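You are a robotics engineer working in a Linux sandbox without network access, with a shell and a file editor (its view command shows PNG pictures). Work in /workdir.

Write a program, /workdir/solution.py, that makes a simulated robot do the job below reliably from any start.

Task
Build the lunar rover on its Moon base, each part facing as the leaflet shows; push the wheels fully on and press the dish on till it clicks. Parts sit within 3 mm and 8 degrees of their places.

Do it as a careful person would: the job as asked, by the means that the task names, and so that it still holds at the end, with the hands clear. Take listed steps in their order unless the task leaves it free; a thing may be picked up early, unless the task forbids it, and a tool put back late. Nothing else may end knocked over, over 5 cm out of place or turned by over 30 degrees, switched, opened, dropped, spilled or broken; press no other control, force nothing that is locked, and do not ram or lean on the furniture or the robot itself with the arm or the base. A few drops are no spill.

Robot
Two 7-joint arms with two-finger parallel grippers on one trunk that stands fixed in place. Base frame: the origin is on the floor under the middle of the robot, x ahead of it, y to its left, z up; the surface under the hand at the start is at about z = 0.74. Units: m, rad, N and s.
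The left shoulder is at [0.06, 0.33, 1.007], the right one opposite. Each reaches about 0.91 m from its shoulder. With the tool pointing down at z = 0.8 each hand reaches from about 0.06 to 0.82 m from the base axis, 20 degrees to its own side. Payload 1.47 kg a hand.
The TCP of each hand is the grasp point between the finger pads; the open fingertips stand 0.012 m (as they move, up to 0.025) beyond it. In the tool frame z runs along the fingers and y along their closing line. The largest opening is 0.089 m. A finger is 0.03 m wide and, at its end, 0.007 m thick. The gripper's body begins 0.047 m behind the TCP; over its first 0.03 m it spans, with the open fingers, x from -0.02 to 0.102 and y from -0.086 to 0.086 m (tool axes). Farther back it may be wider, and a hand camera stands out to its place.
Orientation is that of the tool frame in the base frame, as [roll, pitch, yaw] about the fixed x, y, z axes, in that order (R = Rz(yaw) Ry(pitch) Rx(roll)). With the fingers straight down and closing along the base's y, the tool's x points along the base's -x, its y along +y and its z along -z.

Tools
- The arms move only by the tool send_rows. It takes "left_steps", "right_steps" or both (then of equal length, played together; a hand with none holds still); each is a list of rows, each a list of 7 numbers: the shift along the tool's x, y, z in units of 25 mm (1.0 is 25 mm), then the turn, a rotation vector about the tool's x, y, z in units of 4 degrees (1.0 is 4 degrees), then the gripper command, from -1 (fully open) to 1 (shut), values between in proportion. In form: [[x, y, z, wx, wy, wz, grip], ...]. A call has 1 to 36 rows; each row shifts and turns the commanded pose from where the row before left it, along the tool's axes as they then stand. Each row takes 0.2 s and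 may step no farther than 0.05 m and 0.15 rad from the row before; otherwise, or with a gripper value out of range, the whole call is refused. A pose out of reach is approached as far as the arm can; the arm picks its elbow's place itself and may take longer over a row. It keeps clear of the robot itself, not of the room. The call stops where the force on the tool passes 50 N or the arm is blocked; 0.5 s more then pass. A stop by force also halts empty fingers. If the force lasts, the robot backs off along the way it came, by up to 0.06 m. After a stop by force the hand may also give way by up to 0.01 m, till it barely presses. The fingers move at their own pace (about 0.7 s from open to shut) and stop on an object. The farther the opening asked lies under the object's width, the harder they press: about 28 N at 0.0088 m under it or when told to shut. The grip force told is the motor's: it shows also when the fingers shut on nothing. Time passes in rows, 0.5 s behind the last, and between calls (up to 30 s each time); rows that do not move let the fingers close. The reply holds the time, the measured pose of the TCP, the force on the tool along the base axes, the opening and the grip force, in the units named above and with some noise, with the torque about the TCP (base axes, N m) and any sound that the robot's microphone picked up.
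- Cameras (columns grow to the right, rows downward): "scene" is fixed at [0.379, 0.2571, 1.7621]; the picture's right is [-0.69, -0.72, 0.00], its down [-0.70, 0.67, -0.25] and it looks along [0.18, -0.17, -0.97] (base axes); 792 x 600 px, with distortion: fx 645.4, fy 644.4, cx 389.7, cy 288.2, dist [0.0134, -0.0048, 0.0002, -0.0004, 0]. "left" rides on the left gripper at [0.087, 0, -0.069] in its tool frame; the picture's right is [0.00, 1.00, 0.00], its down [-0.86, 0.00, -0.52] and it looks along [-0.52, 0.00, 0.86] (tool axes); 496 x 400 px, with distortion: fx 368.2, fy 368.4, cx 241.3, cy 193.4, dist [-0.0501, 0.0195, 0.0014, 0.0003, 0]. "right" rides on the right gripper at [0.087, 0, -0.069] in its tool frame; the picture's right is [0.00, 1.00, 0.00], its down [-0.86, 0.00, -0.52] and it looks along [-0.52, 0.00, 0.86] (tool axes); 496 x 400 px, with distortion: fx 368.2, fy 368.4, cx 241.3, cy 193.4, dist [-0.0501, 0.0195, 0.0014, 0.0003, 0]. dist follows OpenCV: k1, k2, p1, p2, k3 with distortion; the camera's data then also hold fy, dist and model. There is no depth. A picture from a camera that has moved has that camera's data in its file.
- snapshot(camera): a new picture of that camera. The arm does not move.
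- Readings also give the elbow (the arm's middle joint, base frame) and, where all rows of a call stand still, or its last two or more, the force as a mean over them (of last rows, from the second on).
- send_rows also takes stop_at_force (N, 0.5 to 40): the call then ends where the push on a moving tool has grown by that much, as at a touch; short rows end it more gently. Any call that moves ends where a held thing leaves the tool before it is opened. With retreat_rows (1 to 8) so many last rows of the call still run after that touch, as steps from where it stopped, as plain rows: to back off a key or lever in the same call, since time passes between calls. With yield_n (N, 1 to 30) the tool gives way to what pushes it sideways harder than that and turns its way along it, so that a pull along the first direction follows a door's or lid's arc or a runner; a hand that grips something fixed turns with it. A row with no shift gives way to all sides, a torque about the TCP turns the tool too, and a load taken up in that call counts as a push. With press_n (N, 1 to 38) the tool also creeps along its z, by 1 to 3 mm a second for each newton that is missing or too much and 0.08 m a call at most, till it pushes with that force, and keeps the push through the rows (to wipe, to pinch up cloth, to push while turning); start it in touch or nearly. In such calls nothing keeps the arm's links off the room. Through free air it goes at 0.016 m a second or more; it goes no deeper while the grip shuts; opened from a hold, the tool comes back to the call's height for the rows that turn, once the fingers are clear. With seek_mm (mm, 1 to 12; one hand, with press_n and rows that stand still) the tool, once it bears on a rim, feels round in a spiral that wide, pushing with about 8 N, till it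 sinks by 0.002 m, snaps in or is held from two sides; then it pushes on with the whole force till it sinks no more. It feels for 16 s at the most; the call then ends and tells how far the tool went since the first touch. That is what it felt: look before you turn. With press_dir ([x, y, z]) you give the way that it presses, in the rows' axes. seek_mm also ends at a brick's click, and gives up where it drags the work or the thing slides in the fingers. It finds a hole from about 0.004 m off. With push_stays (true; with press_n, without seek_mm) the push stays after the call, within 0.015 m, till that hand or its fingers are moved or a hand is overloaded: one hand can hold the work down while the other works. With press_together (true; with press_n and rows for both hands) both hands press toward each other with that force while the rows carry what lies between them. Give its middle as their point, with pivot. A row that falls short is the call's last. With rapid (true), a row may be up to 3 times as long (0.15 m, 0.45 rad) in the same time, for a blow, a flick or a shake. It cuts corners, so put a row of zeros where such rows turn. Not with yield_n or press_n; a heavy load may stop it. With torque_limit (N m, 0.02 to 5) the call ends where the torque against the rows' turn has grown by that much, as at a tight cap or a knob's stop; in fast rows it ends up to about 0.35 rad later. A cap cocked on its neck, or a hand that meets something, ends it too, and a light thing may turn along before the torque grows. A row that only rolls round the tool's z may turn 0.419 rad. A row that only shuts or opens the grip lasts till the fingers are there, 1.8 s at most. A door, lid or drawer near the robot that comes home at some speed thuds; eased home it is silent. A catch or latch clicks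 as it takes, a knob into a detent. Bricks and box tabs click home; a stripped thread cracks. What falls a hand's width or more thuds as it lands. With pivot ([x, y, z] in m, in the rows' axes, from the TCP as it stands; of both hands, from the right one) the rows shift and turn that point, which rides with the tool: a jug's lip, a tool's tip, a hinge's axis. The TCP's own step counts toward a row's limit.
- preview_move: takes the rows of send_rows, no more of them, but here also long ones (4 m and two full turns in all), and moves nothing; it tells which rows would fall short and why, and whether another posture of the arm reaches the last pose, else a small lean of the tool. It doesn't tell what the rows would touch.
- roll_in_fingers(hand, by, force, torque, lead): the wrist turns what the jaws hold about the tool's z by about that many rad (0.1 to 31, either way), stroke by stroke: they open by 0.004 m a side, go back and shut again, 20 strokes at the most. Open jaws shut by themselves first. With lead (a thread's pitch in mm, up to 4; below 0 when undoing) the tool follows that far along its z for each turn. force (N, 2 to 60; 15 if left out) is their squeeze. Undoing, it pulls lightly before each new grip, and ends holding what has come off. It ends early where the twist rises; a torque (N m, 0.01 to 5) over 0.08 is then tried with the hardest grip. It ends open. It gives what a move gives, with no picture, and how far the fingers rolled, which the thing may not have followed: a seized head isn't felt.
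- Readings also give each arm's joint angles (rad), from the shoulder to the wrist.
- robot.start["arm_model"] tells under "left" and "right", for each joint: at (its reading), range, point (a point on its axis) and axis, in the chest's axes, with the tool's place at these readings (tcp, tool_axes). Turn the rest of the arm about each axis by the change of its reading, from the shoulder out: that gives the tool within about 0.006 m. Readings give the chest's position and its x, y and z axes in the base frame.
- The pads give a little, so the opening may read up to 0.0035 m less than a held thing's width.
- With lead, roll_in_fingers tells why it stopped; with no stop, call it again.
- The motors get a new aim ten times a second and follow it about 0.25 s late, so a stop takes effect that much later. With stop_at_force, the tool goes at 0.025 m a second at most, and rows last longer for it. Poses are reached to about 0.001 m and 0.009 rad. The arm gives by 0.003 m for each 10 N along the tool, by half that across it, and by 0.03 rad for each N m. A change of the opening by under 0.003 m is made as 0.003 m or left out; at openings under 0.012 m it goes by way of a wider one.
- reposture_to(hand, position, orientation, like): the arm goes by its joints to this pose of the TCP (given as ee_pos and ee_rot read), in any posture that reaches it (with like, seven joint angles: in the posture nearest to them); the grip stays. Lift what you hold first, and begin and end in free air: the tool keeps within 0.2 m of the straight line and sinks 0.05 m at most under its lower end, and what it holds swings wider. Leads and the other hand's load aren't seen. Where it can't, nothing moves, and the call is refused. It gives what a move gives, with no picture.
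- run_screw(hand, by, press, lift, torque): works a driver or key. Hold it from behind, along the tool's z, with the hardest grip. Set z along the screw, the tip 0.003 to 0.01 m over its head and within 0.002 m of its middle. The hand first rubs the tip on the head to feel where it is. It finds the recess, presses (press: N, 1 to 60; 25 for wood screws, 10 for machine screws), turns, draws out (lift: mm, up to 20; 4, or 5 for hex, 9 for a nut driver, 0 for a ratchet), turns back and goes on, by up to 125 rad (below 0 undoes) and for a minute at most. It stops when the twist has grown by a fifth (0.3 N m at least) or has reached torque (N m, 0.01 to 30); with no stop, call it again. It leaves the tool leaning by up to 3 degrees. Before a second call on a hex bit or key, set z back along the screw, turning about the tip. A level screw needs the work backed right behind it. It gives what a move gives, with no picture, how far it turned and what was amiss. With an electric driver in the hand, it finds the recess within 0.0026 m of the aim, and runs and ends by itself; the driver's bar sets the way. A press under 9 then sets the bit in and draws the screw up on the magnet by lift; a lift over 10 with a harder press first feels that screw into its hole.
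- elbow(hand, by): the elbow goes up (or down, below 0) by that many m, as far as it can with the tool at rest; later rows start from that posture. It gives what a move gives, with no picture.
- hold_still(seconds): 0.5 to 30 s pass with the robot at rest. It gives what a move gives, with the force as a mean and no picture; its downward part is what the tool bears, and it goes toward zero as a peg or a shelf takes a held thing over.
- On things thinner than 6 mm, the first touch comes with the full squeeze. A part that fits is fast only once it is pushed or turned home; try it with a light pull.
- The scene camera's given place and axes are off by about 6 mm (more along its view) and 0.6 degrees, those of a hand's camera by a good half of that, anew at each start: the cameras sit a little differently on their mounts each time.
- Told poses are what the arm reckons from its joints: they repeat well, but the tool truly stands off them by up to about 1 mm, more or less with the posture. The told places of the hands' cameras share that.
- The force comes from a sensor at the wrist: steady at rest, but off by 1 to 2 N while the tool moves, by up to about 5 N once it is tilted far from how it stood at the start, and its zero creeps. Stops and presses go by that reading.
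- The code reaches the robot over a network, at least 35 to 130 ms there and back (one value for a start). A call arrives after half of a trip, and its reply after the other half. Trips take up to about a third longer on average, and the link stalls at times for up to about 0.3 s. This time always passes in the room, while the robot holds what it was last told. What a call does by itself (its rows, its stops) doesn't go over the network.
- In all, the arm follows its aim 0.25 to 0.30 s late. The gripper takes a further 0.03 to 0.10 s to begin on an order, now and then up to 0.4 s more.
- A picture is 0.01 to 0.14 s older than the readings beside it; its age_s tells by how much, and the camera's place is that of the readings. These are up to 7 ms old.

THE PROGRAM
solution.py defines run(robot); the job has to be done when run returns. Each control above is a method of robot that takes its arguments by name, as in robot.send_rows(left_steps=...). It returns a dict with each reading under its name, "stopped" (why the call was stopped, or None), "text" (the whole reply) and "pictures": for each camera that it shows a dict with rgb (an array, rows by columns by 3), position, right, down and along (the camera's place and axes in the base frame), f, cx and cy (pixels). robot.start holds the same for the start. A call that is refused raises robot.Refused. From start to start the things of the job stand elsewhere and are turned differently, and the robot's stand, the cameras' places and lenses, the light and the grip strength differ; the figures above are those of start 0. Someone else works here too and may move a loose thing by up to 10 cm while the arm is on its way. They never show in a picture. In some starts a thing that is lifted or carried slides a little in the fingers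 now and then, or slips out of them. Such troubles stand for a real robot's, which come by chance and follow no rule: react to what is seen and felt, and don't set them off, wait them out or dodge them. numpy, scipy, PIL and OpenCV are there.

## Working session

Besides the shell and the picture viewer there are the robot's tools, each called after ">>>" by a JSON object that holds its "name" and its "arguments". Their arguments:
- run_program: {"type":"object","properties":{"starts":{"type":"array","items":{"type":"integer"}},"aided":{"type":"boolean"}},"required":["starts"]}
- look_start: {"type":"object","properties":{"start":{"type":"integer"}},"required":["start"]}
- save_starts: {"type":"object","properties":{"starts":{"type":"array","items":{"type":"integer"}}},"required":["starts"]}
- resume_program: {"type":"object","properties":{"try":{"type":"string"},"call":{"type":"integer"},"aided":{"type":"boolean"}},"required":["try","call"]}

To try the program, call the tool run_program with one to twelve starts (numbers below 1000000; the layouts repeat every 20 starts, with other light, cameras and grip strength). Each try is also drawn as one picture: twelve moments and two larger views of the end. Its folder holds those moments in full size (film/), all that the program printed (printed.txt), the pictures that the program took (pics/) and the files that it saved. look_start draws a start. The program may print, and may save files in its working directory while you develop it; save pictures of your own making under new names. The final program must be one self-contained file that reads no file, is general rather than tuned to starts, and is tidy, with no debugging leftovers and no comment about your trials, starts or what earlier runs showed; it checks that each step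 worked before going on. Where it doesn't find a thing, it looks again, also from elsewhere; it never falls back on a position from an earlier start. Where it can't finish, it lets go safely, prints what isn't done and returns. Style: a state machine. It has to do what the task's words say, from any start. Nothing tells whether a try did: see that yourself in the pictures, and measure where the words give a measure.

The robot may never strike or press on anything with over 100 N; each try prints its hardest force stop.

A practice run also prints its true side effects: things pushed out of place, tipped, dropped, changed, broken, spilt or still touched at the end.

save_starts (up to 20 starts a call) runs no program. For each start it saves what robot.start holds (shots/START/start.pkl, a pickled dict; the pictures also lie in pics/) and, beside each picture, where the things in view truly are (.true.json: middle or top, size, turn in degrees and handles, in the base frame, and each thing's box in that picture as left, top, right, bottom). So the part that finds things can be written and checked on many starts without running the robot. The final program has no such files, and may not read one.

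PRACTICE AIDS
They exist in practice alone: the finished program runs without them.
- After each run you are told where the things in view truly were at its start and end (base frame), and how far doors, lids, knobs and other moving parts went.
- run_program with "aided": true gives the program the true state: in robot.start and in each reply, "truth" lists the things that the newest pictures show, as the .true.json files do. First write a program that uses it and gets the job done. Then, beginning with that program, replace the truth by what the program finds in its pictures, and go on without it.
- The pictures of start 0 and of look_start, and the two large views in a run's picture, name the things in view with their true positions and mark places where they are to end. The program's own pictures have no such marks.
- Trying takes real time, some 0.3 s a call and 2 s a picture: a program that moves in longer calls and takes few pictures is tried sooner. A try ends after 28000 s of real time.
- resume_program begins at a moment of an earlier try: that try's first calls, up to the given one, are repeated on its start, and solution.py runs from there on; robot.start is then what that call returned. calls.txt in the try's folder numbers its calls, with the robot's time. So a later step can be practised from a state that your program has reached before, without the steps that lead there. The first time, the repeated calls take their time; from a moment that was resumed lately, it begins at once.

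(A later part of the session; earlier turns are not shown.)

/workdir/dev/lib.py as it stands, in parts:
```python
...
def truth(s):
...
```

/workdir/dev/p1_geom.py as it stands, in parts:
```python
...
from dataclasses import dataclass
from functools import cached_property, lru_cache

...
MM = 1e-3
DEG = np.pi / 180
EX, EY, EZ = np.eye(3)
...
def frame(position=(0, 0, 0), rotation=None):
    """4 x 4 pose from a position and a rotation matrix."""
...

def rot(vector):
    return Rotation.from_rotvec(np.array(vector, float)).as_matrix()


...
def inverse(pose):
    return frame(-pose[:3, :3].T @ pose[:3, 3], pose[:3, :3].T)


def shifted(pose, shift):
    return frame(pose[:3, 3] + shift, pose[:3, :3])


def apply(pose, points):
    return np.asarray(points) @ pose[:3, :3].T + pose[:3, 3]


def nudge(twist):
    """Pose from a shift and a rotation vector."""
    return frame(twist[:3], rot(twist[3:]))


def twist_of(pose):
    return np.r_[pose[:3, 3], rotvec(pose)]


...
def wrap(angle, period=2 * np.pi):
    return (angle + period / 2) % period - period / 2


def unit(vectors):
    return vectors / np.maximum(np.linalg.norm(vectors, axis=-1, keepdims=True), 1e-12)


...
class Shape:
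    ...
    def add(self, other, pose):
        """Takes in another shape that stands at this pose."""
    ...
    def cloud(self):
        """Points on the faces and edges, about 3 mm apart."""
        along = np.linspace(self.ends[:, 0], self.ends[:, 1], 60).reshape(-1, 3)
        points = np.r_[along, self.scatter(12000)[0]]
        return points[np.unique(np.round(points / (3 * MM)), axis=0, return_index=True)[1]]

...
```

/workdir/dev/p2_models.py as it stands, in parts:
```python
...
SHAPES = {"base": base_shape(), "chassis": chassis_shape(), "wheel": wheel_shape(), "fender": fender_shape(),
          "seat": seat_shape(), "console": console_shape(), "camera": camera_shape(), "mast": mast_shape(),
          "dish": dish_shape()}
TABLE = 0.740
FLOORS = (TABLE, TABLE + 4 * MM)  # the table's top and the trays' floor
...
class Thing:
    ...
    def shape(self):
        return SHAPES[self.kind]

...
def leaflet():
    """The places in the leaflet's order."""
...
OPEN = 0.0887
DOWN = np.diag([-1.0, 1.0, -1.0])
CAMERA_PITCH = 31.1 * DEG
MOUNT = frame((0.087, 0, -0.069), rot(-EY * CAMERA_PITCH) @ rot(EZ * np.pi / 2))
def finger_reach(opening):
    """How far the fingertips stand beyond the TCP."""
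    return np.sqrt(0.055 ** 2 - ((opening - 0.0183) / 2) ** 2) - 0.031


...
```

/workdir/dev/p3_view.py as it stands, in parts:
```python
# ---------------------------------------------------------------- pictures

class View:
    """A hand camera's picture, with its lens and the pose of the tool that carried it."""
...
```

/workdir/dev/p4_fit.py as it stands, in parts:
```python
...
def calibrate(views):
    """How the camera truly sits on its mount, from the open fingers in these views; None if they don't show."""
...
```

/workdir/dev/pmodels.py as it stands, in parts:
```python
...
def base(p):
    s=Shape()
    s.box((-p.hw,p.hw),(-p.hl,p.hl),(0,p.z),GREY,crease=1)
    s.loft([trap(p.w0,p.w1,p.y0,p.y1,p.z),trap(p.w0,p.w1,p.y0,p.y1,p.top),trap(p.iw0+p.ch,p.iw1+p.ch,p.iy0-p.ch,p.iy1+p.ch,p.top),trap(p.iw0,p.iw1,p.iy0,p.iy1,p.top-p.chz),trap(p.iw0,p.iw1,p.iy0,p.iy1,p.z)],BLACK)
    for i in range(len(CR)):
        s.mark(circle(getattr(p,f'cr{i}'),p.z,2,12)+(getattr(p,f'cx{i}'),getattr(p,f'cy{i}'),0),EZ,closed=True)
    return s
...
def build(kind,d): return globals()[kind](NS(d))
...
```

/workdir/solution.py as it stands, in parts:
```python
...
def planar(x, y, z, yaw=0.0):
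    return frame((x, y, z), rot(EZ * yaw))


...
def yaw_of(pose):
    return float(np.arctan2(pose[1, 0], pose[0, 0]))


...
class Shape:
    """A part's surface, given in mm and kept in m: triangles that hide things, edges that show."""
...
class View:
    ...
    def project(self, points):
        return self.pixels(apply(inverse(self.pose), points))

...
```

```bash
cd /workdir/dev; cat > p6_arm.py <<'E'
# ---------------------------------------------------------------- the arms

def pointing(swing, spin):
    """The tool's axes when it is headed by spin and then leant from straight down by swing."""
    return rot(swing) @ rot(EZ * spin) @ DOWN


def swing_of(poses):
    axis = np.cross(-EZ, poses[..., :3, 2])
    return unit(axis) * np.arctan2(np.linalg.norm(axis, axis=-1), -poses[..., 2, 2])[..., None]


def spin_of(poses):
    upright = np.swapaxes(rot(swing_of(poses)), -1, -2) @ poses[..., :3, :3] @ DOWN
    return np.arctan2(upright[..., 1, 0], upright[..., 0, 0])


def gap_between(pose, other):
    """How far apart two poses are: in m and in rad."""
    twist = twist_of(inverse(pose) @ other)
    return np.linalg.norm(twist[:3]), np.linalg.norm(twist[3:])


class Arm:
    """One arm with its gripper and camera. Rows are steps from the pose last asked for: that is aim."""

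    def __init__(self, robot, name):
        self.robot, self.name, self.reply = robot, name, robot.start
        self.side = 1 if name == "left" else -1
        self.shoulder = np.array([0.06, 0.33 * self.side, self.reply["chest position"][2]])
        self.aim = self.tool
        self.spin = self.side * ((self.side * spin_of(self.aim) + np.pi / 2) % (2 * np.pi) - np.pi / 2)
        self.grip = -1.0
        self.eye = np.eye(4)

    def read(self, what):
        return np.array(self.reply[f"{self.name}_{what}"], float)

    @property
    def tool(self):
        return frame(self.read("ee_pos"), Rotation.from_euler("xyz", self.read("ee_rot")).as_matrix())

    @property
    def opening(self):
        return float(self.read("opening"))

    def posture(self, poses):
        """For tool poses: how far the wrist is from the shoulder, its roll from one stop, and the spin for that."""
        along = poses[..., :3, 2]
        back = self.shoulder - (poses[..., :3, 3] - 0.247 * along)
        out = 0.076 * unit(back - np.sum(back * along, -1, keepdims=True) * along) - back
        bearing = np.arctan2(out[..., 1], out[..., 0])
        roll = (self.side * (spin_of(poses) - bearing)) % (2 * np.pi)
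        return np.linalg.norm(out, axis=-1), roll, bearing + self.side * roll

    def row(self, start, end):
        twist = twist_of(inverse(start) @ end)
        return [*(twist[:3] / 0.025).tolist(), *(twist[3:] / (4 * DEG)).tolist(), self.grip]

    def send(self, poses, **options):
        """Goes through the poses, a row to each; tells whether it got to the last."""
        for first in range(0, len(poses), 36):
            chain = [self.aim] + poses[first:first + 36]
            rows = [self.row(start, end) for start, end in zip(chain, chain[1:])]
            self.reply = self.robot.send_rows(**{f"{self.name}_steps": rows}, **options)
            distance, angle = gap_between(chain[-1], self.tool)
            arrived = not self.reply["stopped"] and distance < 4 * MM and angle < 2.5 * DEG
            self.aim = chain[-1] @ nudge(twist_of(inverse(chain[-1]) @ self.tool) * (0.5 if arrived else 1.0))
            for pose in chain:
                self.spin += wrap(spin_of(pose) - self.spin)
            self.spin += wrap(spin_of(self.aim) - self.spin)
            if not arrived:
                return False
        return True

    def glide(self, *goals, pace=0.035, **options):
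        """Goes to each goal in a straight line, turning the way round that the wrist allows."""
        poses, start, spin = [], self.aim, self.spin
        for goal in goals:
            turn = wrap(spin_of(goal) - spin)
            if abs(turn) > 10 * DEG:
                turn = self.posture(goal)[2] - spin
            shift, lean = goal[:3, 3] - start[:3, 3], swing_of(goal) - swing_of(start)
            count = int(max(np.linalg.norm(shift) / pace, (abs(turn) + np.linalg.norm(lean)) / 0.145)) + 1
            for share in np.arange(1, count + 1) / count:
                axes = pointing(swing_of(start) + share * lean, spin + share * turn)
                poses.append(frame(start[:3, 3] + share * shift, axes))
            poses.append(goal)
            start, spin = goal, spin + turn
        return self.send(poses, **options)

    def settle(self, goal):
        """Takes out the last millimetre by what the arm reads."""
        for _ in range(4):
            distance, angle = gap_between(goal, self.tool)
            if distance < 0.5 * MM and angle < 0.6 * DEG:
                return
            self.aim = self.tool
            self.glide(goal, pace=0.005)

    def spread(self, opening):
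        """Sets the fingers that far apart; 0 grips."""
        self.grip = float(np.clip(1 - 2 * opening / OPEN, -1, 1))
        self.send([self.aim])

    def look(self):
        self.reply = self.robot.hold_still(seconds=0.5)
        picture = self.robot.snapshot(camera=self.name)["pictures"][self.name]
        return View(picture, self.read("ee_pos"), self.opening, self.eye)

    def viewpoint(self, target, distance, roll, slant):
        """The tool pose whose camera looks at the target from that far, slant off straight down."""
        out = np.array(target) - self.shoulder
        heading = np.arctan2(out[1], out[0]) + self.side * roll
        camera = rot(EZ * heading) @ rot(EY * (CAMERA_PITCH - slant)) @ DOWN @ MOUNT[:3, :3]
        return frame(target - distance * camera[:, 2], camera) @ inverse(MOUNT)

    @property
    def parking(self):
        return frame((0.30, 0.48 * self.side, 1.02), pointing((0, 0, 0), self.side * 90 * DEG))
E
cat > p7_plan.py <<'E'
# ---------------------------------------------------------------- grips and their planning

# Where each part can be held: closing axis, middle of the grip (mm), width (mm), and a cost.
HOLDS = {
    "chassis": [(EX, (0, -6, 30), 84.8, 0)],
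    "wheel": [(EY, (0, 0, 0), 53.4, 0), (EX, (0, 0, 20), 17.2, 4)],
    "fender": [(EX, (12.8, 0, 26.5), 40.4, 0), (EY, (-1, 0, 23), 21.8, 1)],
    "seat": [(EY, (0, 14.2, 40), 5.6, 0), (EY, (0, 0.2, 14.2), 33.4, 1), (EX, (0, 14, 36), 33.4, 2)],
    "console": [(EY, (0, 0, 34), 15.6, 0), (EX, (0, 0, 34), 27.5, 0.5)],
    "camera": [(EX, (0, 2, 32), 15.4, 0), (EY, (0, -3.5, 30), 34.4, 2)],
    "mast": [(EY, (0, 0, 28), 11.8, 0)],
    "dish": [(EY, (0, 0, 29), 12, 0), (EY, (0, 0, 19.5), 54, 4)],
}
SPREAD = 5 * MM  # how far each finger stands off a part before the grip
RELEASE = 3.5 * MM  # and after it
MAX_STRETCH = 0.63


@lru_cache(None)
def symmetries(kind):
    """The turns that leave a part looking as before."""
    angles = np.arange(0, 360, 15) * DEG
    if kind == "wheel":
        return np.array([frame(rotation=rot(EZ * flip) @ rot(EX * a)) for flip in (0, np.pi) for a in angles])
    if kind in ("mast", "dish"):
        return np.array([frame(rotation=rot(EZ * a)) for a in angles])
    return np.eye(4)[None]


@dataclass(eq=False)
class Grip:
    """The tool's pose in a part's axes, the width held, and how poor a grip that is."""
    pose: np.ndarray
    width: float
    cost: float

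    def opening(self, gap):
        return min(max(self.width + 2 * gap, 0.014), OPEN)


def box_distance(points, low, high):
    return np.linalg.norm(np.maximum(np.maximum(low - points, points - high), 0), axis=1).min(initial=1.0)


def hand_boxes(width, opening):
    """The room that the hand takes while it comes in open and shuts: boxes in the tool's axes, for y > 0."""
    tip, inner, outer = finger_reach(width) + MM, width / 2, opening / 2
    return np.array([[(-0.016, inner, -0.050), (0.016, outer + 0.008, tip)],
                     [(-0.009, inner, -0.050), (0.009, outer + 0.016, tip - 0.012)],
                     [(-0.020, inner, -0.050), (0.020, outer + 0.038, tip - 0.045)],
                     [(-0.048, 0, -0.300), (0.045, 0.075, -0.042)],
                     [(0.045, 0, -0.100), (0.106, 0.025, -0.046)]])


def hand_corners(tool, width, opening):
    boxes = hand_boxes(width, opening)
    corners = [boxes[:, (i, j, k), (0, 1, 2)] for i in (0, 1) for j in (0, 1) for k in (0, 1)]
    return apply(tool, np.concatenate([corner * (1, side, 1) for corner in corners for side in (-1, 1)]))


@lru_cache(None)
def grips(kind):
    """All the ways to hold a part: the fingers leant about the closing axis, shifted, deep or shallow."""
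    found = []
    for (axis, middle, width, cost), sign, lean in product(HOLDS[kind], (1, -1), np.arange(-180, 180, 10)):
        closing, width = sign * axis, width * MM
        along = rot(closing * lean * DEG) @ -EZ
        axes = np.array([np.cross(closing, along), closing, along]).T
        local = (SHAPES[kind].cloud - np.array(middle) * MM) @ axes
        wider = local[np.abs(local[:, 1]) > width / 2 + 0.6 * MM] / MM
        for depth, shift in product((4, 7, 10, 13), (0, -7, 7, -11, 11)):
            if local[:, 2].min() / MM < depth - 62 and kind != "chassis":
                continue
            if np.any((np.abs(wider[:, 0] - shift) < 17) & (np.abs(wider[:, 2] - depth + 18) < 20)):
                continue
            tcp = np.array(middle) * MM + axes @ (shift * MM, 0, depth * MM - finger_reach(width))
            weakness = max(0, 10 - depth) ** 2 / 12 + shift ** 2 / 70
            found.append(Grip(frame(tcp, axes), width, cost + weakness))
    return found


class Room:
    """What the hand must keep clear of: the things seen, the table, and whatever stands behind them."""

    def __init__(self, things, extent):
        self.cloud = np.concatenate([np.zeros((0, 3))] + [thing.cloud for thing in things])
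        self.backs = np.array([(np.cos(angle), np.sin(angle), -0.55) for angle in (0, 15 * DEG)])
        self.limits = (extent[:, :2] @ self.backs[:, :2].T).max(0) + 0.025 + self.backs[:, 2] * TABLE

    def around(self, point, radius=0.15):
        room = copy(self)
        room.cloud = self.cloud[np.linalg.norm(self.cloud[:, :2] - point[:2], axis=1) < radius]
        return room

    def clearance(self, tool, width, opening):
        corners = hand_corners(tool, width, opening)
        lowest = corners[:, 2].min()
        points = apply(inverse(tool), self.cloud[self.cloud[:, 2] > lowest - 6 * MM])
        points[:, 1] = np.abs(points[:, 1])
        return min(lowest - FLOORS[1], *(box_distance(points, *box) for box in hand_boxes(width, opening)))

    def overhang(self, tool):
        """How far the hand's camera stands out over where nothing has been looked at."""
        return max(0.0, (self.backs @ apply(tool, (0.105, 0, -0.05)) - self.limits).max())

    def top_along(self, start, end, radius):
        """The height of the tallest thing within radius of a line."""
        way, points = (end - start)[:2], self.cloud[:, :2] - start[:2]
        share = np.clip(points @ way / max(way @ way, 1e-9), 0, 1)
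        near = np.linalg.norm(points - share[:, None] * way, axis=1) < radius
        return self.cloud[near, 2].max(initial=TABLE + 0.03)


def strain(arm, tools):
    """How hard these tool poses are for an arm; infinite where it can't take them."""
    lean = np.arccos(np.clip(-tools[..., 2, 2], -1, 1)) / DEG
    cost = np.full(lean.shape, np.inf)
    upright = lean < 52
    if upright.any():
        stretch, roll, _ = arm.posture(tools[upright])
        from_stop = np.minimum(roll, 2 * np.pi - roll) / DEG
        cost[upright] = np.where((stretch < MAX_STRETCH) & (from_stop > 10), 0, np.inf) + (
            lean[upright] / 10 + (lean[upright] / 25) ** 2 + (np.maximum(stretch - 0.59, 0) / 0.02) ** 2
            + np.maximum(25 - from_stop, 0) / 10)
    return cost


class Site:
    """One end of a move: the poses that a part has or may take there, and what they cost with each grip."""

    def __init__(self, arm, kind, poses, room, gap, options, watch=None):
        self.room, self.gap, self.options = room.around(poses[0][:3, 3]), gap, options
        self.poses = (np.array(poses)[:, None] @ symmetries(kind)).reshape(-1, 4, 4)
        self.tools = self.poses @ np.array([grip.pose for grip in options])[:, None]
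        self.costs = strain(arm, self.tools)
        if watch is not None:
            seen = self.tools[..., :2, 3] + 0.05 * self.tools[..., :2, 0]
            self.costs += np.linalg.norm(seen - watch[:2], axis=-1) / 0.04
        self.bounds = self.costs.min(1)

    def best(self, index, limit):
        """The least cost of a grip here, and the part's pose for it."""
        grip, pose = self.options[index], None
        for k in np.argsort(self.costs[index]):
            if self.costs[index, k] >= limit:
                break
            tool = self.tools[index, k]
            clear = self.room.clearance(tool, grip.width, grip.opening(self.gap)) / MM
            cost = self.costs[index, k] + max(0, 5 - clear) ** 2 / 2.5 + self.room.overhang(tool) / 0.004
            if clear > 1 and cost < limit:
                limit, pose = cost, self.poses[k]
        return (np.inf, None) if pose is None else (limit, pose)


@dataclass(eq=False)
class Move:
    """A part taken by one arm with one grip from one pose to another."""
    arm: Arm
    thing: Thing
    grip: Grip
    start: np.ndarray
    end: np.ndarray
    cost: float


def best_move(arm, thing, source, target, limit=np.inf):
    """The cheapest move between two sites, or None."""
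    own = np.array([grip.cost for grip in source.options])
    bounds, move = own + source.bounds + target.bounds, None
    for index in np.argsort(bounds)[:250]:
        if bounds[index] >= limit:
            break
        placing, end = target.best(index, limit - own[index] - source.bounds[index])
        if end is None:
            continue
        picking, start = source.best(index, limit - own[index] - placing)
        if start is not None:
            limit = own[index] + picking + placing
            move = Move(arm, thing, source.options[index], start, end, limit)
    return move
E
sed -i 's/^from functools import cached_property, lru_cache/from functools import cached_property, lru_cache\nfrom itertools import product/' p1_geom.py
python3 - <<'E'
s=open('p1_geom.py').read()
s=s.replace('''def rot(vector):
    return Rotation.from_rotvec(np.array(vector, float)).as_matrix()
''','''def rot(vectors):
    vectors = np.array(vectors, float)
    return Rotation.from_rotvec(vectors.reshape(-1, 3)).as_matrix().reshape(vectors.shape + (3,))
''')
open('p1_geom.py','w').write(s)
E
cat > t_plan.py <<'E'
from lib import *
class R: pass
for k in HOLDS: t=time.time(); print(k,len(grips(k)),round(time.time()-t,2))
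for s in map(int,sys.argv[1:]):
    r=R(); r.start=start(s); arms=[Arm(r,'left'),Arm(r,'right')]
    things=truth(s); extent=np.concatenate([t.cloud for t in things]); host={'base':[t for t in things if t.kind=='base'][0]}
    loose=[t for t in things if t.kind!='base']; out=[]; t0=time.time()
    for pl in leaflet():
        goal=host[pl.host].pose@pl.pose; best=None
        for th in [t for t in loose if t.kind==pl.kind]:
            room=Room([t for t in things if t is not th],extent)
            for a in arms:
                opts=grips(th.kind)
                m=best_move(a,th,Site(a,th.kind,[th.pose],room,SPREAD,opts),Site(a,th.kind,[goal],room,RELEASE,opts,host['base'].pose[:3,3]),best.cost if best else np.inf)
                best=m or best
        c=[t for t in loose if t.kind==pl.kind]
        if not c: continue
        if best:
            th=best.thing; tl=best.end@best.grip.pose
            out.append('%s:%s%.1f/w%d/l%d'%(pl.kind[:3],best.arm.name[0],best.cost,best.grip.width*1e3,np.linalg.norm(swing_of(tl))/DEG+.5))
        else: th=c[0]; out.append(pl.kind[:3]+':NONE')
        th.pose=goal; loose.remove(th); host[th.kind]=th
    print(s,' '.join(out),round(time.time()-t0,1))
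E
python3 t_plan.py $(seq 0 19)
```

```text
chassis 1440 0.07
wheel 2880 0.1
fender 1562 0.06
seat 3594 0.09
console 2880 0.06
camera 2140 0.06
mast 170 0.05
dish 1514 0.08
0 cha:l1.1/w84/l0 whe:l4.0/w53/l0 whe:l3.5/w53/l0 whe:r3.5/w53/l0 whe:r3.5/w53/l0 fen:l6.0/w40/l0 fen:r5.8/w40/l0 fen:r6.0/w40/l0 fen:r7.3/w40/l0 sea:l1.2/w5/l0 sea:l1.2/w5/l0 con:l1.2/w27/l0 cam:l3.8/w15/l0 mas:r10.5/w11/l20 dis:r11.7/w54/l20 3.5
1 cha:l1.1/w84/l0 whe:l3.5/w53/l0 whe:l3.5/w53/l0 whe:r3.5/w53/l0 whe:r3.5/w53/l0 fen:r6.4/w40/l0 fen:r11.5/w40/l10 fen:r5.8/w40/l0 fen:r7.3/w40/l0 sea:l1.2/w5/l0 sea:l1.2/w5/l0 con:l1.3/w27/l0 cam:l3.0/w15/l0 mas:r3.1/w11/l0 dis:r4.4/w12/l0 3.9
2 cha:l1.1/w84/l0 whe:l3.5/w53/l0 whe:l3.5/w53/l0 whe:l3.9/w53/l0 whe:r4.8/w53/l0 fen:l5.9/w40/l0 fen:r5.8/w40/l0 fen:r5.8/w40/l0 fen:r6.8/w40/l0 sea:l1.2/w5/l0 sea:l1.2/w5/l0 con:l1.3/w27/l0 cam:l3.0/w15/l0 mas:r3.1/w11/l0 dis:r4.4/w12/l0 3.9
3 cha:l1.1/w84/l0 whe:l3.5/w53/l0 whe:l3.5/w53/l0 whe:l3.5/w53/l0 whe:l3.5/w53/l0 fen:l5.8/w40/l0 fen:l7.8/w40/l0 fen:l5.8/w40/l0 fen:r5.9/w40/l0 sea:l1.2/w5/l0 sea:l1.2/w5/l0 con:l1.3/w27/l0 cam:l3.0/w15/l0 mas:r3.1/w11/l0 dis:l4.4/w12/l0 3.2
4 cha:l1.1/w84/l0 whe:l3.5/w53/l0 whe:l3.5/w53/l0 whe:r3.5/w53/l0 whe:r3.5/w53/l0 fen:r6.4/w40/l0 fen:r16.7/w40/l20 fen:r5.8/w40/l0 fen:r8.2/w40/l0 sea:l1.2/w5/l0 sea:l1.2/w5/l0 con:l1.3/w27/l0 cam:l3.0/w15/l0 mas:r3.1/w11/l0 dis:r4.4/w12/l0 3.7
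5 cha:NONE whe:l5.3/w53/l15 whe:r3.5/w53/l0 whe:l7.8/w53/l18 whe:l9.4/w53/l10 fen:l13.7/w40/l10 fen:r6.8/w40/l0 fen:NONE fen:NONE sea:l1.2/w5/l0 sea:l1.2/w5/l0 con:l1.4/w15/l0 cam:NONE mas:NONE dis:r19.7/w54/l30 4.7
6 cha:l1.1/w84/l0 whe:l3.5/w53/l0 whe:r3.5/w53/l0 whe:r3.5/w53/l0 whe:r3.5/w53/l0 fen:r6.8/w40/l0 fen:r5.8/w40/l0 fen:r6.0/w40/l0 fen:r7.8/w40/l0 sea:l1.2/w5/l0 sea:l1.2/w5/l0 con:l1.3/w27/l0 cam:l3.0/w15/l0 mas:r3.4/w11/l0 dis:r4.4/w12/l0 7.5
7 cha:NONE whe:r3.6/w53/l0 whe:r3.5/w53/l0 whe:l7.0/w53/l18 whe:r7.0/w53/l10 fen:r8.2/w40/l0 fen:r5.8/w40/l0 fen:NONE fen:r14.5/w40/l10 sea:l1.2/w5/l0 sea:l1.2/w5/l0 con:l1.3/w15/l0 cam:NONE mas:r9.6/w11/l10 dis:r10.2/w54/l10 4.1
8 cha:l1.1/w84/l0 whe:l3.5/w53/l0 whe:r3.5/w53/l0 whe:r5.3/w53/l15 whe:r3.5/w53/l0 fen:l9.8/w40/l0 fen:r5.8/w40/l0 fen:r13.8/w40/l10 fen:r6.7/w40/l0 sea:l1.2/w5/l0 sea:l1.2/w5/l0 con:l1.2/w27/l0 cam:l3.0/w15/l0 mas:r10.9/w11/l10 dis:r10.4/w54/l10 4.0
9 cha:l1.4/w84/l0 whe:l3.5/w53/l0 whe:l8.4/w53/l18 whe:r3.5/w53/l0 whe:r3.5/w53/l0 fen:l19.6/w40/l20 fen:NONE fen:r5.8/w40/l0 fen:r7.8/w40/l0 sea:l4.2/w5/l10 sea:l2.1/w5/l0 con:l1.3/w27/l0 cam:l3.0/w15/l0 mas:r7.3/w11/l0 dis:r8.4/w54/l10 6.0
10 cha:l1.1/w84/l0 whe:l3.5/w53/l0 whe:l3.5/w53/l0 whe:r3.5/w53/l0 whe:r3.5/w53/l0 fen:l5.8/w40/l0 fen:r5.8/w40/l0 fen:r5.8/w40/l0 fen:r7.8/w40/l0 sea:l1.2/w5/l0 sea:l1.2/w5/l0 con:l1.3/w27/l0 cam:l3.0/w15/l0 mas:r3.1/w11/l0 dis:r4.4/w12/l0 3.7
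11 cha:l1.1/w84/l0 whe:l3.5/w53/l0 whe:l3.5/w53/l0 whe:l3.5/w53/l0 whe:l3.5/w53/l0 fen:l5.8/w40/l0 fen:r5.8/w40/l0 fen:l5.8/w40/l0 fen:r6.4/w40/l0 sea:l1.2/w5/l0 sea:l1.2/w5/l0 con:l1.2/w27/l0 cam:l3.6/w15/l0 mas:r3.1/w11/l0 dis:r4.4/w12/l0 3.2
12 cha:NONE whe:l3.5/w53/l0 whe:r3.5/w53/l0 whe:r3.7/w53/l0 whe:r4.9/w53/l0 fen:r6.7/w40/l0 fen:r5.8/w40/l0 fen:r5.8/w40/l0 fen:r7.8/w40/l0 sea:l1.2/w5/l0 sea:l1.2/w5/l0 con:l1.3/w15/l0 cam:l6.8/w15/l0 mas:r3.1/w11/l0 dis:r4.4/w12/l0 5.5
13 cha:l1.1/w84/l0 whe:l3.5/w53/l0 whe:l3.5/w53/l0 whe:r3.5/w53/l0 whe:r3.5/w53/l0 fen:l5.9/w40/l0 fen:r6.1/w40/l0 fen:r5.8/w40/l0 fen:r7.4/w40/l0 sea:l1.2/w5/l0 sea:l1.2/w5/l0 con:l1.3/w27/l0 cam:l3.2/w15/l0 mas:r3.1/w11/l0 dis:r4.4/w12/l0 3.5
14 cha:l1.1/w84/l0 whe:r3.5/w53/l0 whe:r3.5/w53/l0 whe:r3.5/w53/l0 whe:r3.5/w53/l0 fen:r7.8/w40/l0 fen:r5.8/w40/l0 fen:r6.7/w40/l0 fen:r8.1/w40/l0 sea:l1.2/w5/l0 sea:l1.2/w5/l0 con:l1.3/w27/l0 cam:l3.7/w15/l0 mas:r3.4/w11/l0 dis:r4.4/w12/l0 8.3
15 cha:l2.1/w84/l0 whe:l3.5/w53/l0 whe:l3.5/w53/l0 whe:r3.5/w53/l0 whe:r3.5/w53/l0 fen:r5.9/w40/l0 fen:r6.1/w40/l0 fen:r5.8/w40/l0 fen:r7.0/w40/l0 sea:l1.2/w5/l0 sea:l1.2/w5/l0 con:l1.3/w27/l0 cam:l3.8/w15/l0 mas:r3.1/w11/l0 dis:r4.4/w12/l0 3.3
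16 cha:l1.1/w84/l0 whe:l3.5/w53/l0 whe:r3.5/w53/l0 whe:r3.5/w53/l0 whe:r3.5/w53/l0 fen:r7.2/w40/l0 fen:r5.8/w40/l0 fen:r5.8/w40/l0 fen:r7.8/w40/l0 sea:l1.2/w5/l0 sea:l1.2/w5/l0 con:l1.3/w27/l0 cam:l3.0/w15/l0 mas:r3.1/w11/l0 dis:r4.4/w12/l0 6.6
17 cha:l1.1/w84/l0 whe:r3.5/w53/l0 whe:l5.5/w53/l0 whe:r3.5/w53/l0 whe:r5.3/w53/l15 fen:r6.8/w40/l0 fen:r16.0/w40/l10 fen:r5.8/w40/l0 fen:r13.0/w40/l10 sea:l1.2/w5/l0 sea:l3.5/w5/l10 con:l1.2/w27/l0 cam:l3.0/w15/l0 mas:r3.1/w11/l0 dis:r4.4/w12/l0 5.6
18 cha:l1.1/w84/l0 whe:l3.5/w53/l0 whe:l3.5/w53/l0 whe:l3.5/w53/l0 whe:r3.5/w53/l0 fen:r5.8/w40/l0 fen:l5.8/w40/l0 fen:r5.8/w40/l0 fen:r7.3/w40/l0 sea:l1.2/w5/l0 sea:l1.2/w5/l0 con:l1.3/w27/l0 cam:l3.0/w15/l0 mas:r3.1/w11/l0 dis:r4.4/w12/l0 3.7
19 cha:l1.1/w84/l0 whe:l3.5/w53/l0 whe:l3.5/w53/l0 whe:l3.5/w53/l0 whe:r3.5/w53/l0 fen:l5.8/w40/l0 fen:r5.8/w40/l0 fen:r5.8/w40/l0 fen:r7.0/w40/l0 sea:l1.2/w5/l0 cam:l3.6/w15/l0 mas:r3.1/w11/l0 dis:r4.4/w12/l0 3.2
```

```bash
cd /workdir/dev; python3 - <<'E'
s=open('p7_plan.py').read()
s=s.replace('''np.where((stretch < MAX_STRETCH) & (from_stop > 10), 0, np.inf)''','''np.where(stretch < MAX_STRETCH, 0, np.inf)''')
s=s.replace("np.maximum(25 - from_stop, 0) / 10)","np.maximum(25 - from_stop, 0) ** 2 / 150)")
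s=s.replace('''    "dish": [(EY, (0, 0, 29), 12, 0), (EY, (0, 0, 19.5), 54, 4)],''','''    "dish": [(EY, (0, 0, 29), 12, 0), (EY, (0, 0, 19.5), 54, 12)],''')
open('p7_plan.py','w').write(s)
E
cat > p8_build.py <<'E'
# ---------------------------------------------------------------- the job

STANDING = (4, 4, 0.3, 0.1, 0.1, 5)  # slack of a thing that stands on a known floor: mm and degrees
IN_HAND = (3, 0.3, 3, 0.7, 5, 0.7)  # and of one between the fingers, in the tool's axes
SURVEY = (("left", 0.55, 0.07), ("left", 0.55, 0.36), ("right", 0.55, 0.0), ("right", 0.55, -0.27))
MAX_SETBACKS = 8


def locate_in(axes, thing, view, slack, others=(), **search):
    """locate with the slack counted about other axes than the thing's own."""
    offset = inverse(axes) @ thing.pose
    axes, support = locate(Shape().add(thing.shape, offset), axes, view, slack, others, **search)
    return axes @ offset, support


class Builder:
    """The state machine: each state is a method that gives the next one."""

    def __init__(self, robot):
        self.arms = {name: Arm(robot, name) for name in ("left", "right")}
        self.places = leaflet()
        self.base, self.loose, self.extent = None, [], None
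        self.place = self.move = self.held = None
        self.calibrated, self.setbacks = set(), 0

    def run(self):
        state = self.survey
        while state:
            state = state()

    # ------------------------------------------------------------ what is known

    @property
    def built(self):
        return [place.part for place in self.places if place.part]

    def things(self, but=None):
        return [thing for thing in [self.base] + self.built + self.loose if thing and thing is not but]

    def room(self, but=None):
        return Room(self.things(but), self.extent)

    def host(self, place):
        return next(thing for thing in [self.base] + self.built if thing.kind == place.host)

    def goal(self, place):
        return self.host(place).pose @ place.pose

    def other(self, arm):
        return next(item for item in self.arms.values() if item is not arm)

    def setback(self, reason, state):
        print(f"{self.place.kind}: {reason}")
        self.setbacks += 1
        return state if self.setbacks <= MAX_SETBACKS else self.give_up

    # ------------------------------------------------------------ getting about

    def headroom(self, arm, pose, top):
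        """How far a tool pose must rise for the hand and its load to pass over that height."""
        points = hand_corners(pose, arm.opening, arm.opening)
        if self.held is not None and arm is self.move.arm:
            points = np.r_[points, apply(pose @ self.held, self.move.thing.shape.cloud)]
        return max(0.0, top + 0.02 - points[:, 2].min())

    def travel(self, arm, goal, back=EZ):
        """Rises, and goes across to a pose that lies back from the goal just enough to clear all things."""
        start, top = arm.aim, TABLE + 0.14
        if self.extent is not None:
            load = self.move.thing if self.held is not None and arm is self.move.arm else None
            top = self.room(load).top_along(start[:3, 3], goal[:3, 3], 0.13)
        return arm.glide(shifted(start, EZ * self.headroom(arm, start, top)),
                         shifted(goal, back / back[2] * self.headroom(arm, goal, top)))

    def make_way(self, arm):
        """Parks the other arm."""
        other = self.other(arm)
        if gap_between(other.aim, other.parking)[0] > 0.02:
            self.travel(other, other.parking)

    # ------------------------------------------------------------ measuring

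    def measure_rover(self, view, others=()):
        """Fits the chassis with the parts on its studs, and carries all that is built along with it."""
        chassis = self.built[0]
        level = planar(*chassis.pose[:2, 3], TABLE + self.places[0].pose[2, 3], yaw_of(chassis.pose))
        body = Shape().add(chassis.shape, np.eye(4))
        for place in self.places:
            if place.part and place.host == "chassis" and place.kind not in ("wheel", "mast"):
                body.add(place.part.shape, place.pose)
        others = [thing for thing in self.built if thing.kind in ("wheel", "mast", "dish")] + list(others)
        pose, support = locate(body, level, view, (4, 4, 0.4, 0.2, 0.2, 3), others, turns=(-2, 0, 2))
        if support > 0.35:
            change = pose @ inverse(chassis.pose)
            for thing in self.built:
                thing.pose = change @ thing.pose
        return support > 0.35

    def measure_held(self, view):
        """Checks that the part is still between the fingers, and follows it if it has slid."""
        thing, pads = self.move.thing, view.tool @ frame(EZ * (finger_reach(view.opening) - 8 * MM))
        thing.pose = view.tool @ self.held
        if view.opening < self.move.grip.width - 3.5 * MM:
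            return False
        pose, support = locate_in(pads, thing, view, IN_HAND, turns=(-10, -5, 0, 5, 10), axis=pads[:3, 1])
        if support > 0.3 and np.linalg.norm(
                view.project(apply(pose, thing.shape.cloud)) - view.project(thing.cloud), axis=1).mean() > 2:
            thing.pose, self.held = pose, inverse(view.tool) @ pose
        return support > 0.3

    def measure_host(self, view):
        """Finds what the held part goes on, in the same picture as the part."""
        thing = self.move.thing
        if self.place.host != "base":
            if not self.measure_rover(view, [thing]):
                return False
            if self.place.host == "mast":
                mast = self.host(self.place)
                mast.pose = locate(mast.shape, mast.pose, view, (0.4, 0.4, 0.3, 1.5, 1.5, 1), [thing], reach=6)[0]
            return True
        view = self.other(self.move.arm).look()
        seen, support = locate(thing.shape, thing.pose, view, (4, 4, 0.1, 0.1, 0.1, 1), reach=8)
        pose, base_support = locate(self.base.shape, self.base.pose, view, STANDING, [Thing(thing.kind, seen)])
        if min(support, base_support) > 0.3:
            self.base.pose = thing.pose @ inverse(seen) @ pose
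        return min(support, base_support) > 0.3

    def tool_for(self, back):
        """The tool's pose for the held part to stand that far short of its place."""
        goal = self.goal(self.place)
        way = self.host(self.place).pose[:3, :3] @ self.place.way
        wanted = self.move.end @ self.move.grip.pose
        tools = shifted(goal, -way * back) @ symmetries(self.place.kind) @ inverse(self.held)
        return min(tools, key=lambda tool: gap_between(tool, wanted)[1])

    # ------------------------------------------------------------ states

    def survey(self):
        """Looks over the whole table and lists what lies there."""
        views = {name: [] for name in self.arms}
        for name, x, y in SURVEY:
            arm = self.arms[name]
            if self.extent is not None:
                self.make_way(arm)
            arm.grip = -1.0
            self.travel(arm, arm.viewpoint((x, y, TABLE), 0.42, 25 * DEG, 20 * DEG))
            views[name].append(arm.look())
        for name, arm in self.arms.items():
            if name not in self.calibrated:
                eye = calibrate(views[name])
                if eye is not None:
                    arm.eye = eye
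                    self.calibrated.add(name)
            for view in views[name]:
                view.eye = arm.eye
        found = find_things(views["left"] + views["right"], self.built)
        self.base = next((thing for thing in found if thing.kind == "base"), self.base)
        self.loose = [thing for thing in found if thing.kind != "base"]
        if self.extent is None:
            self.extent = np.concatenate([thing.cloud for thing in found])
        return self.choose

    def choose(self):
        """Takes the leaflet's next step and plans which arm brings which part."""
        kind = next((place.kind for place in self.places if not place.part), None)
        if kind is None:
            return self.finish
        plans = [(self.plan(place), place) for place in self.places if place.kind == kind and not place.part]
        self.move, self.place = max(plans, key=lambda plan: plan[0].cost if plan[0] else -1)
        if not self.move:
            return self.setback("no part within reach", self.survey)
        return self.approach

    def plan(self, place):
        move, options = None, grips(place.kind)
        for arm in self.arms.values():
            target = Site(arm, place.kind, [self.goal(place)], Room([self.base] + self.built, self.extent),
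                          RELEASE, options, self.base.middle)
            for thing in self.loose:
                if thing.kind == place.kind:
                    source = Site(arm, thing.kind, [thing.pose], self.room(thing), SPREAD, options)
                    move = best_move(arm, thing, source, target, move.cost if move else np.inf) or move
        return move

    def approach(self):
        """Goes over the part and looks whether it stands as thought."""
        arm, thing, grip = self.move.arm, self.move.thing, self.move.grip
        self.make_way(arm)
        tool = self.move.start @ grip.pose
        arm.grip = -1.0
        if not self.travel(arm, tool, -tool[:3, 2]):
            return self.setback("the hand didn't get there", self.survey)
        pose, support = locate_in(frame(thing.middle), thing, arm.look(), STANDING, self.things(thing),
                                  turns=(-8, -4, 0, 4, 8))
        if support < 0.35:
            return self.setback("not where it was", self.survey)
        self.move.start, thing.pose = pose @ inverse(thing.pose) @ self.move.start, pose
        return self.grasp

    def grasp(self):
        """Comes down round the part, grips it, and sees how it sits in the fingers."""
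        arm, thing, grip = self.move.arm, self.move.thing, self.move.grip
        tool = self.move.start @ grip.pose
        above = shifted(tool, -tool[:3, 2] * (arm.aim[2, 3] - tool[2, 3]) / -tool[2, 2])
        arm.spread(grip.opening(SPREAD))
        arm.glide(above)
        arm.settle(above)
        if not arm.glide(tool, pace=0.005, stop_at_force=4):
            arm.glide(above)
            return self.setback("the fingers met something", self.survey)
        arm.settle(tool)
        arm.spread(0)
        view = arm.look()
        centred = shifted(self.move.start, view.tool[:3, 1] * (view.tool[:3, 1] @ (view.tool - tool)[:3, 3]))
        thing.pose = centred
        pose, support = locate_in(frame(thing.middle), thing, view, (3, 3, 0.1, 0.1, 0.1, 3), reach=8)
        if support < 0.3 or not -3.5 * MM < view.opening - grip.width < 2 * MM:
            arm.spread(grip.opening(SPREAD))
            arm.glide(above)
            return self.setback("the grip failed", self.survey)
        thing.pose, self.held = pose, inverse(view.tool) @ pose
        return self.carry

    def carry(self):
        arm = self.move.arm
        if not self.travel(arm, self.tool_for(self.place.depth + 4 * MM)):
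            return self.lost
        if self.place.host == "base":
            watcher = self.other(arm)
            self.travel(watcher, watcher.viewpoint(self.base.middle, 0.40, 30 * DEG, 45 * DEG))
        return self.align

    def align(self):
        """Brings the part before its place, by two looks: from above, and from there."""
        arm = self.move.arm
        for gap in (4 * MM, 2.5 * MM):
            view = arm.look()
            if not self.measure_held(view):
                return self.lost
            if not self.measure_host(view):
                return self.setback("its place isn't where it was", self.give_up)
            gate = self.tool_for(self.place.depth + gap)
            above = shifted(gate, EZ * max(0.0, arm.aim[2, 3] - gate[2, 3]))
            arm.glide(above)
            if not arm.glide(gate, pace=0.005, stop_at_force=4):
                return self.setback("met something on the way down", self.give_up)
            arm.settle(gate)
        return self.insert

    def insert(self):
        arm = self.move.arm
        home = self.tool_for(0)
        way = self.host(self.place).pose[:3, :3] @ self.place.way
        arm.glide(self.tool_for(-1.5 * MM), pace=0.002, stop_at_force=6 if self.place.kind == "wheel" else 4)
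        short = way @ (home - arm.tool)[:3, 3]
        if self.place.kind == "dish":
            arm.send([arm.aim] * 15, press_n=25)
        elif short > 2.5 * MM:
            arm.send([arm.aim] * 3, press_n=8, seek_mm=4, press_dir=(arm.tool[:3, :3].T @ way).tolist())
        return self.release

    def release(self):
        """Lets go, backs off and looks whether the part sits in its place."""
        arm, thing = self.move.arm, self.move.thing
        thing.pose = self.tool_for(0) @ self.held
        arm.spread(self.move.grip.opening(RELEASE))
        self.held = None
        arm.glide(arm.aim @ frame(-EZ * 0.045), pace=0.01)
        self.loose.remove(thing)
        arm.spread(OPEN)
        view = arm.look()
        if self.place.host != "base":
            self.measure_rover(view, [thing])
        goal = self.goal(self.place)
        pose, support = locate(thing.shape, goal, view, (2, 2, 2, 2, 2, 3), self.things(), reach=10)
        thing.pose = goal if self.place.host != "base" else pose
        self.place.part, self.setbacks = thing, 0
        return self.choose

    def lost(self):
        self.held = None
        return self.setback("slipped out of the fingers", self.survey)

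    def finish(self):
        for arm in self.arms.values():
            self.travel(arm, arm.parking)

    def give_up(self):
        print("Not done:", ", ".join(place.kind for place in self.places if not place.part))


def run(robot):
    Builder(robot).run()
E
cat > stub.py <<'E'
# ---- dev: truth instead of detection
TRUTH={}
def _from_truth(o):
    k=[k for k in ('base','chassis','wheel','fender','seat','console','camera','mast','dish') if k in o['name']]
    if not k: return None
    k=k[0]; c=o['centre']; z=o['foot_top_z'][0]
    if k=='wheel': return Thing(k,planar(c[0],c[1],z+.0267,-90*DEG))
    off={'chassis':(0,7.5,0),'fender':(-12.8,0,0),'camera':(0,3.6,0)}.get(k,(0,0,0))
    return Thing(k,planar(c[0],c[1],z,o.get('yaw',0)*DEG)@frame(np.array(off)*MM))
def find_things(views,built):
    out=[]
    for v in views[::-1]:
        for o in v.truth:
            t=_from_truth(o)
            if t and not any(q.kind==t.kind and np.linalg.norm(q.middle-t.middle)<.012 for q in out+built): out.append(t)
    return out
E
cat > tail.py <<'E'
# ---- dev: logging and checkpoints
import pickle,time,os,sys
np.set_printoptions(suppress=True,linewidth=220)
LOG={'views':[],'fits':[],'states':[]}; CK={}; _F=None
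def log(*a):
    global _F
    _F=_F or open('dev.txt','w'); print(*a,file=_F,flush=True)
def tw(T): t=twist_of(T); return '%s %s'%((t[:3]*1e3).round(1),(t[3:]/DEG).round(1))
class Spy:
    def __init__(s,r): s.r=r; s.start=r.start; s.Refused=r.Refused; s.n=0; s.pic=0; s.last=r.start
    def __getattr__(s,k):
        f=getattr(s.r,k)
        def g(**a):
            s.n+=1; r=f(**a); s.last=r
            if k=='snapshot': s.pic+=1
            if k=='send_rows':
                h='left' if 'left_steps' in a else 'right'; o={x:y for x,y in a.items() if 'steps' not in x}
                extra={x:y for x,y in r.items() if not x.startswith(('left','right','chest')) and x not in('stopped','text','clock','pictures','truth')}
                if o or r['stopped'] or extra or VERBOSE: log('   #%d t%.0f'%(s.n,r['clock']),h[0],len(a[h+'_steps']),o or '',r[h+'_ee_pos'],'F',r[h+'_wrist_force'],'o',r[h+'_opening'],(r['stopped'] or '')[:160],extra or '')
            return r
        return g
VERBOSE=False
_look=Arm.look
def look(s):
    v=_look(s); v.truth=s.robot.last.get('truth') or []; v.id=len(LOG['views'])
    if isinstance(v.truth,dict): v.truth=v.truth.get('things',[])
    LOG['views'].append(dict(cam=s.name,pic=s.robot.pic,tool=v.tool,opening=v.opening,eye=s.eye,truth=v.truth,focal=v.focal,centre=v.centre,dist=v.dist,clock=s.reply['clock'],joints=s.read('joint angles')))
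    return v
Arm.look=look
_locate=locate
def locate(shape,pose,view,slack,others=(),**k):
    p,q=_locate(shape,pose,view,slack,others,**k)
    who=sys._getframe(1).f_code.co_name
    if who=='locate_in': who=sys._getframe(2).f_code.co_name
    if who not in QUIET:
        log('   v%d %s sup %.2f moved'%(view.id,who,q),tw(inverse(pose)@p))
        LOG['fits'].append(dict(view=view.id,who=who,shape={k:v for k,v in shape.__dict__.items() if k!='cloud'},pose=p,prior=pose,support=q,others=[(t.kind,t.pose) for t in others]))
    return p,q
QUIET=()
_send=Arm.send
def send(s,poses,**o):
    ok=_send(s,poses,**o)
    if not ok and not s.reply['stopped'] and not o: log('   SHORT',s.name,tw(inverse(poses[-1])@s.tool),s.read('joint angles'),s.reply['text'][-300:])
    return ok
Arm.send=send
def dump(b):
    rs=[(a,a.robot,a.reply) for a in b.arms.values()]
    for a,_,r in rs: a.robot=None; a.reply={k:v for k,v in r.items() if k!='pictures'}
    def enc(o,memo):
        if id(o) in memo: return ('ref',id(o))
        if type(o).__name__ in('Builder','Arm','Thing','Place','Move','Grip'):
            memo[id(o)]=1; return ('obj',id(o),type(o).__name__,{k:enc(v,memo) for k,v in o.__dict__.items()})
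        if isinstance(o,list): return ('list',[enc(v,memo) for v in o])
        if isinstance(o,dict): return ('dict',{k:enc(v,memo) for k,v in o.items()})
        return ('val',o)
    d=pickle.dumps(enc(b,{}))
    for a,r,p in rs: a.robot=r; a.reply=p
    return d
def load(d,robot):
    memo={}
    def dec(e):
        if e[0]=='ref': return memo[e[1]]
        if e[0]=='obj':
            o=memo[e[1]]=object.__new__(globals()[e[2]]); o.__dict__.update({k:dec(v) for k,v in e[3].items()}); return o
        if e[0]=='list': return [dec(v) for v in e[1]]
        if e[0]=='dict': return {k:dec(v) for k,v in e[1].items()}
        return e[1]
    old=dec(pickle.loads(d)); b=Builder(robot); b.__dict__.update(old.__dict__)
    for a in b.arms.values(): a.robot=robot
    return b
RESUME=None; STOP=None; HOOK=None
def run(robot):
    spy=Spy(robot); t0=time.time()
    if RESUME:
        name,d=pickle.load(open('/workdir/runs/%s/ck.pkl'%RESUME[0],'rb'))[RESUME[1]]
        b=load(d,spy); state=getattr(b,name); spy.n=RESUME[1]
    else: b=Builder(spy); state=b.survey
    try:
        if HOOK: state=HOOK(b,state)
        while state:
            n=state.__name__; CK[spy.n]=(n,dump(b))
            if STOP and STOP(b,n): break
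            m=b.move; extra=''
            if n=='approach': extra='%s %s cost %.1f w%.0f lean %.0f/%.0f roll %.0f/%.0f'%(m.arm.name,(m.thing.pose[:3,3]*1e3).round(),m.cost,m.grip.width*1e3,*[np.linalg.norm(swing_of(p@m.grip.pose))/DEG for p in(m.start,m.end)],*[m.arm.posture(p@m.grip.pose)[1]/DEG for p in(m.start,m.end)])
            if n=='release' and b.place: extra='off '+tw(inverse(b.tool_for(0)@b.held)@m.arm.tool@b.held)
            log('#%d t%.0f r%.0f'%(spy.n,spy.last.get('clock',0) or 0,time.time()-t0),n.upper(),b.place.kind if b.place else '',extra)
            state=state()
    finally:
        pickle.dump(LOG,open('log.pkl','wb')); pickle.dump(CK,open('ck.pkl','wb'))
        print('real %.0f s, calls %d, pics %d'%(time.time()-t0,spy.n,spy.pic))
E
cat > build.sh <<'E'
#!/bin/bash
# build.sh            -> final solution.py ; build.sh tail.py stub.py x.py -> dev build
cd /workdir/dev
python3 - "$@" <<'P'
import glob,sys
parts=sorted(glob.glob('p[0-9]_*.py'))+sys.argv[1:]
open('../solution.py','w').write('\n\n\n'.join(open(p).read().strip('\n') for p in parts)+'\n')
P
python3 -m py_compile ../solution.py && wc -l ../solution.py
E
chmod +x build.sh; ./build.sh stub.py tail.py
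```

```text
1284 ../solution.py
```

>>> {"name": "run_program", "arguments": {"starts": [2], "aided": true}}

```text
start 2: the program ran to its end; ended at 474 s after 269 calls; force stops 0; side effects: rv wheel3 on the floor; picture: runs/007_start2/film.png
truly, at the start (base frame, m): moon base middle [0.503, 0.07, 0.756], turned 13.0 degrees; rover chassis middle [0.512, 0.377, 0.77], turned -88.0 degrees; rover wheel middle [0.445, -0.14, 0.77], turned -106.0 degrees; orange fender middle [0.535, -0.143, 0.758], turned -90.0 degrees; rover wheel middle [0.445, -0.19, 0.77], turned -106.0 degrees; orange fender middle [0.535, -0.216, 0.758], turned -90.0 degrees; rover wheel middle [0.445, -0.24, 0.77], turned -106.0 degrees; orange fender middle [0.63, -0.143, 0.758], turned -90.0 degrees; rover wheel middle [0.445, -0.29, 0.77], turned -106.0 degrees; orange fender middle [0.63, -0.216, 0.758], turned -90.0 degrees; blue rover seat middle [0.504, 0.265, 0.767], turned -88.0 degrees; blue rover seat middle [0.569, 0.267, 0.767], turned -88.0 degrees; black console middle [0.444, 0.265, 0.764], turned -88.0 degrees; gold camera middle [0.633, 0.27, 0.763], turned -88.0 degrees; antenna mast middle [0.64, -0.293, 0.777], turned -90.0 degrees; gold dish antenna middle [0.545, -0.291, 0.761], turned -90.0 degrees
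truly, at the end (base frame, m): 
wheel: slipped out of the fingers
wheel: not where it was
wheel: no part within reach
wheel: no part within reach
wheel: no part within reach
wheel: no part within reach
wheel: no part within reach
wheel: no part within reach
wheel: no part within reach
Not done: wheel, fender, fender, fender, fender, seat, seat, console, camera, mast, dish
real 464 s, calls 269, pics 62
```

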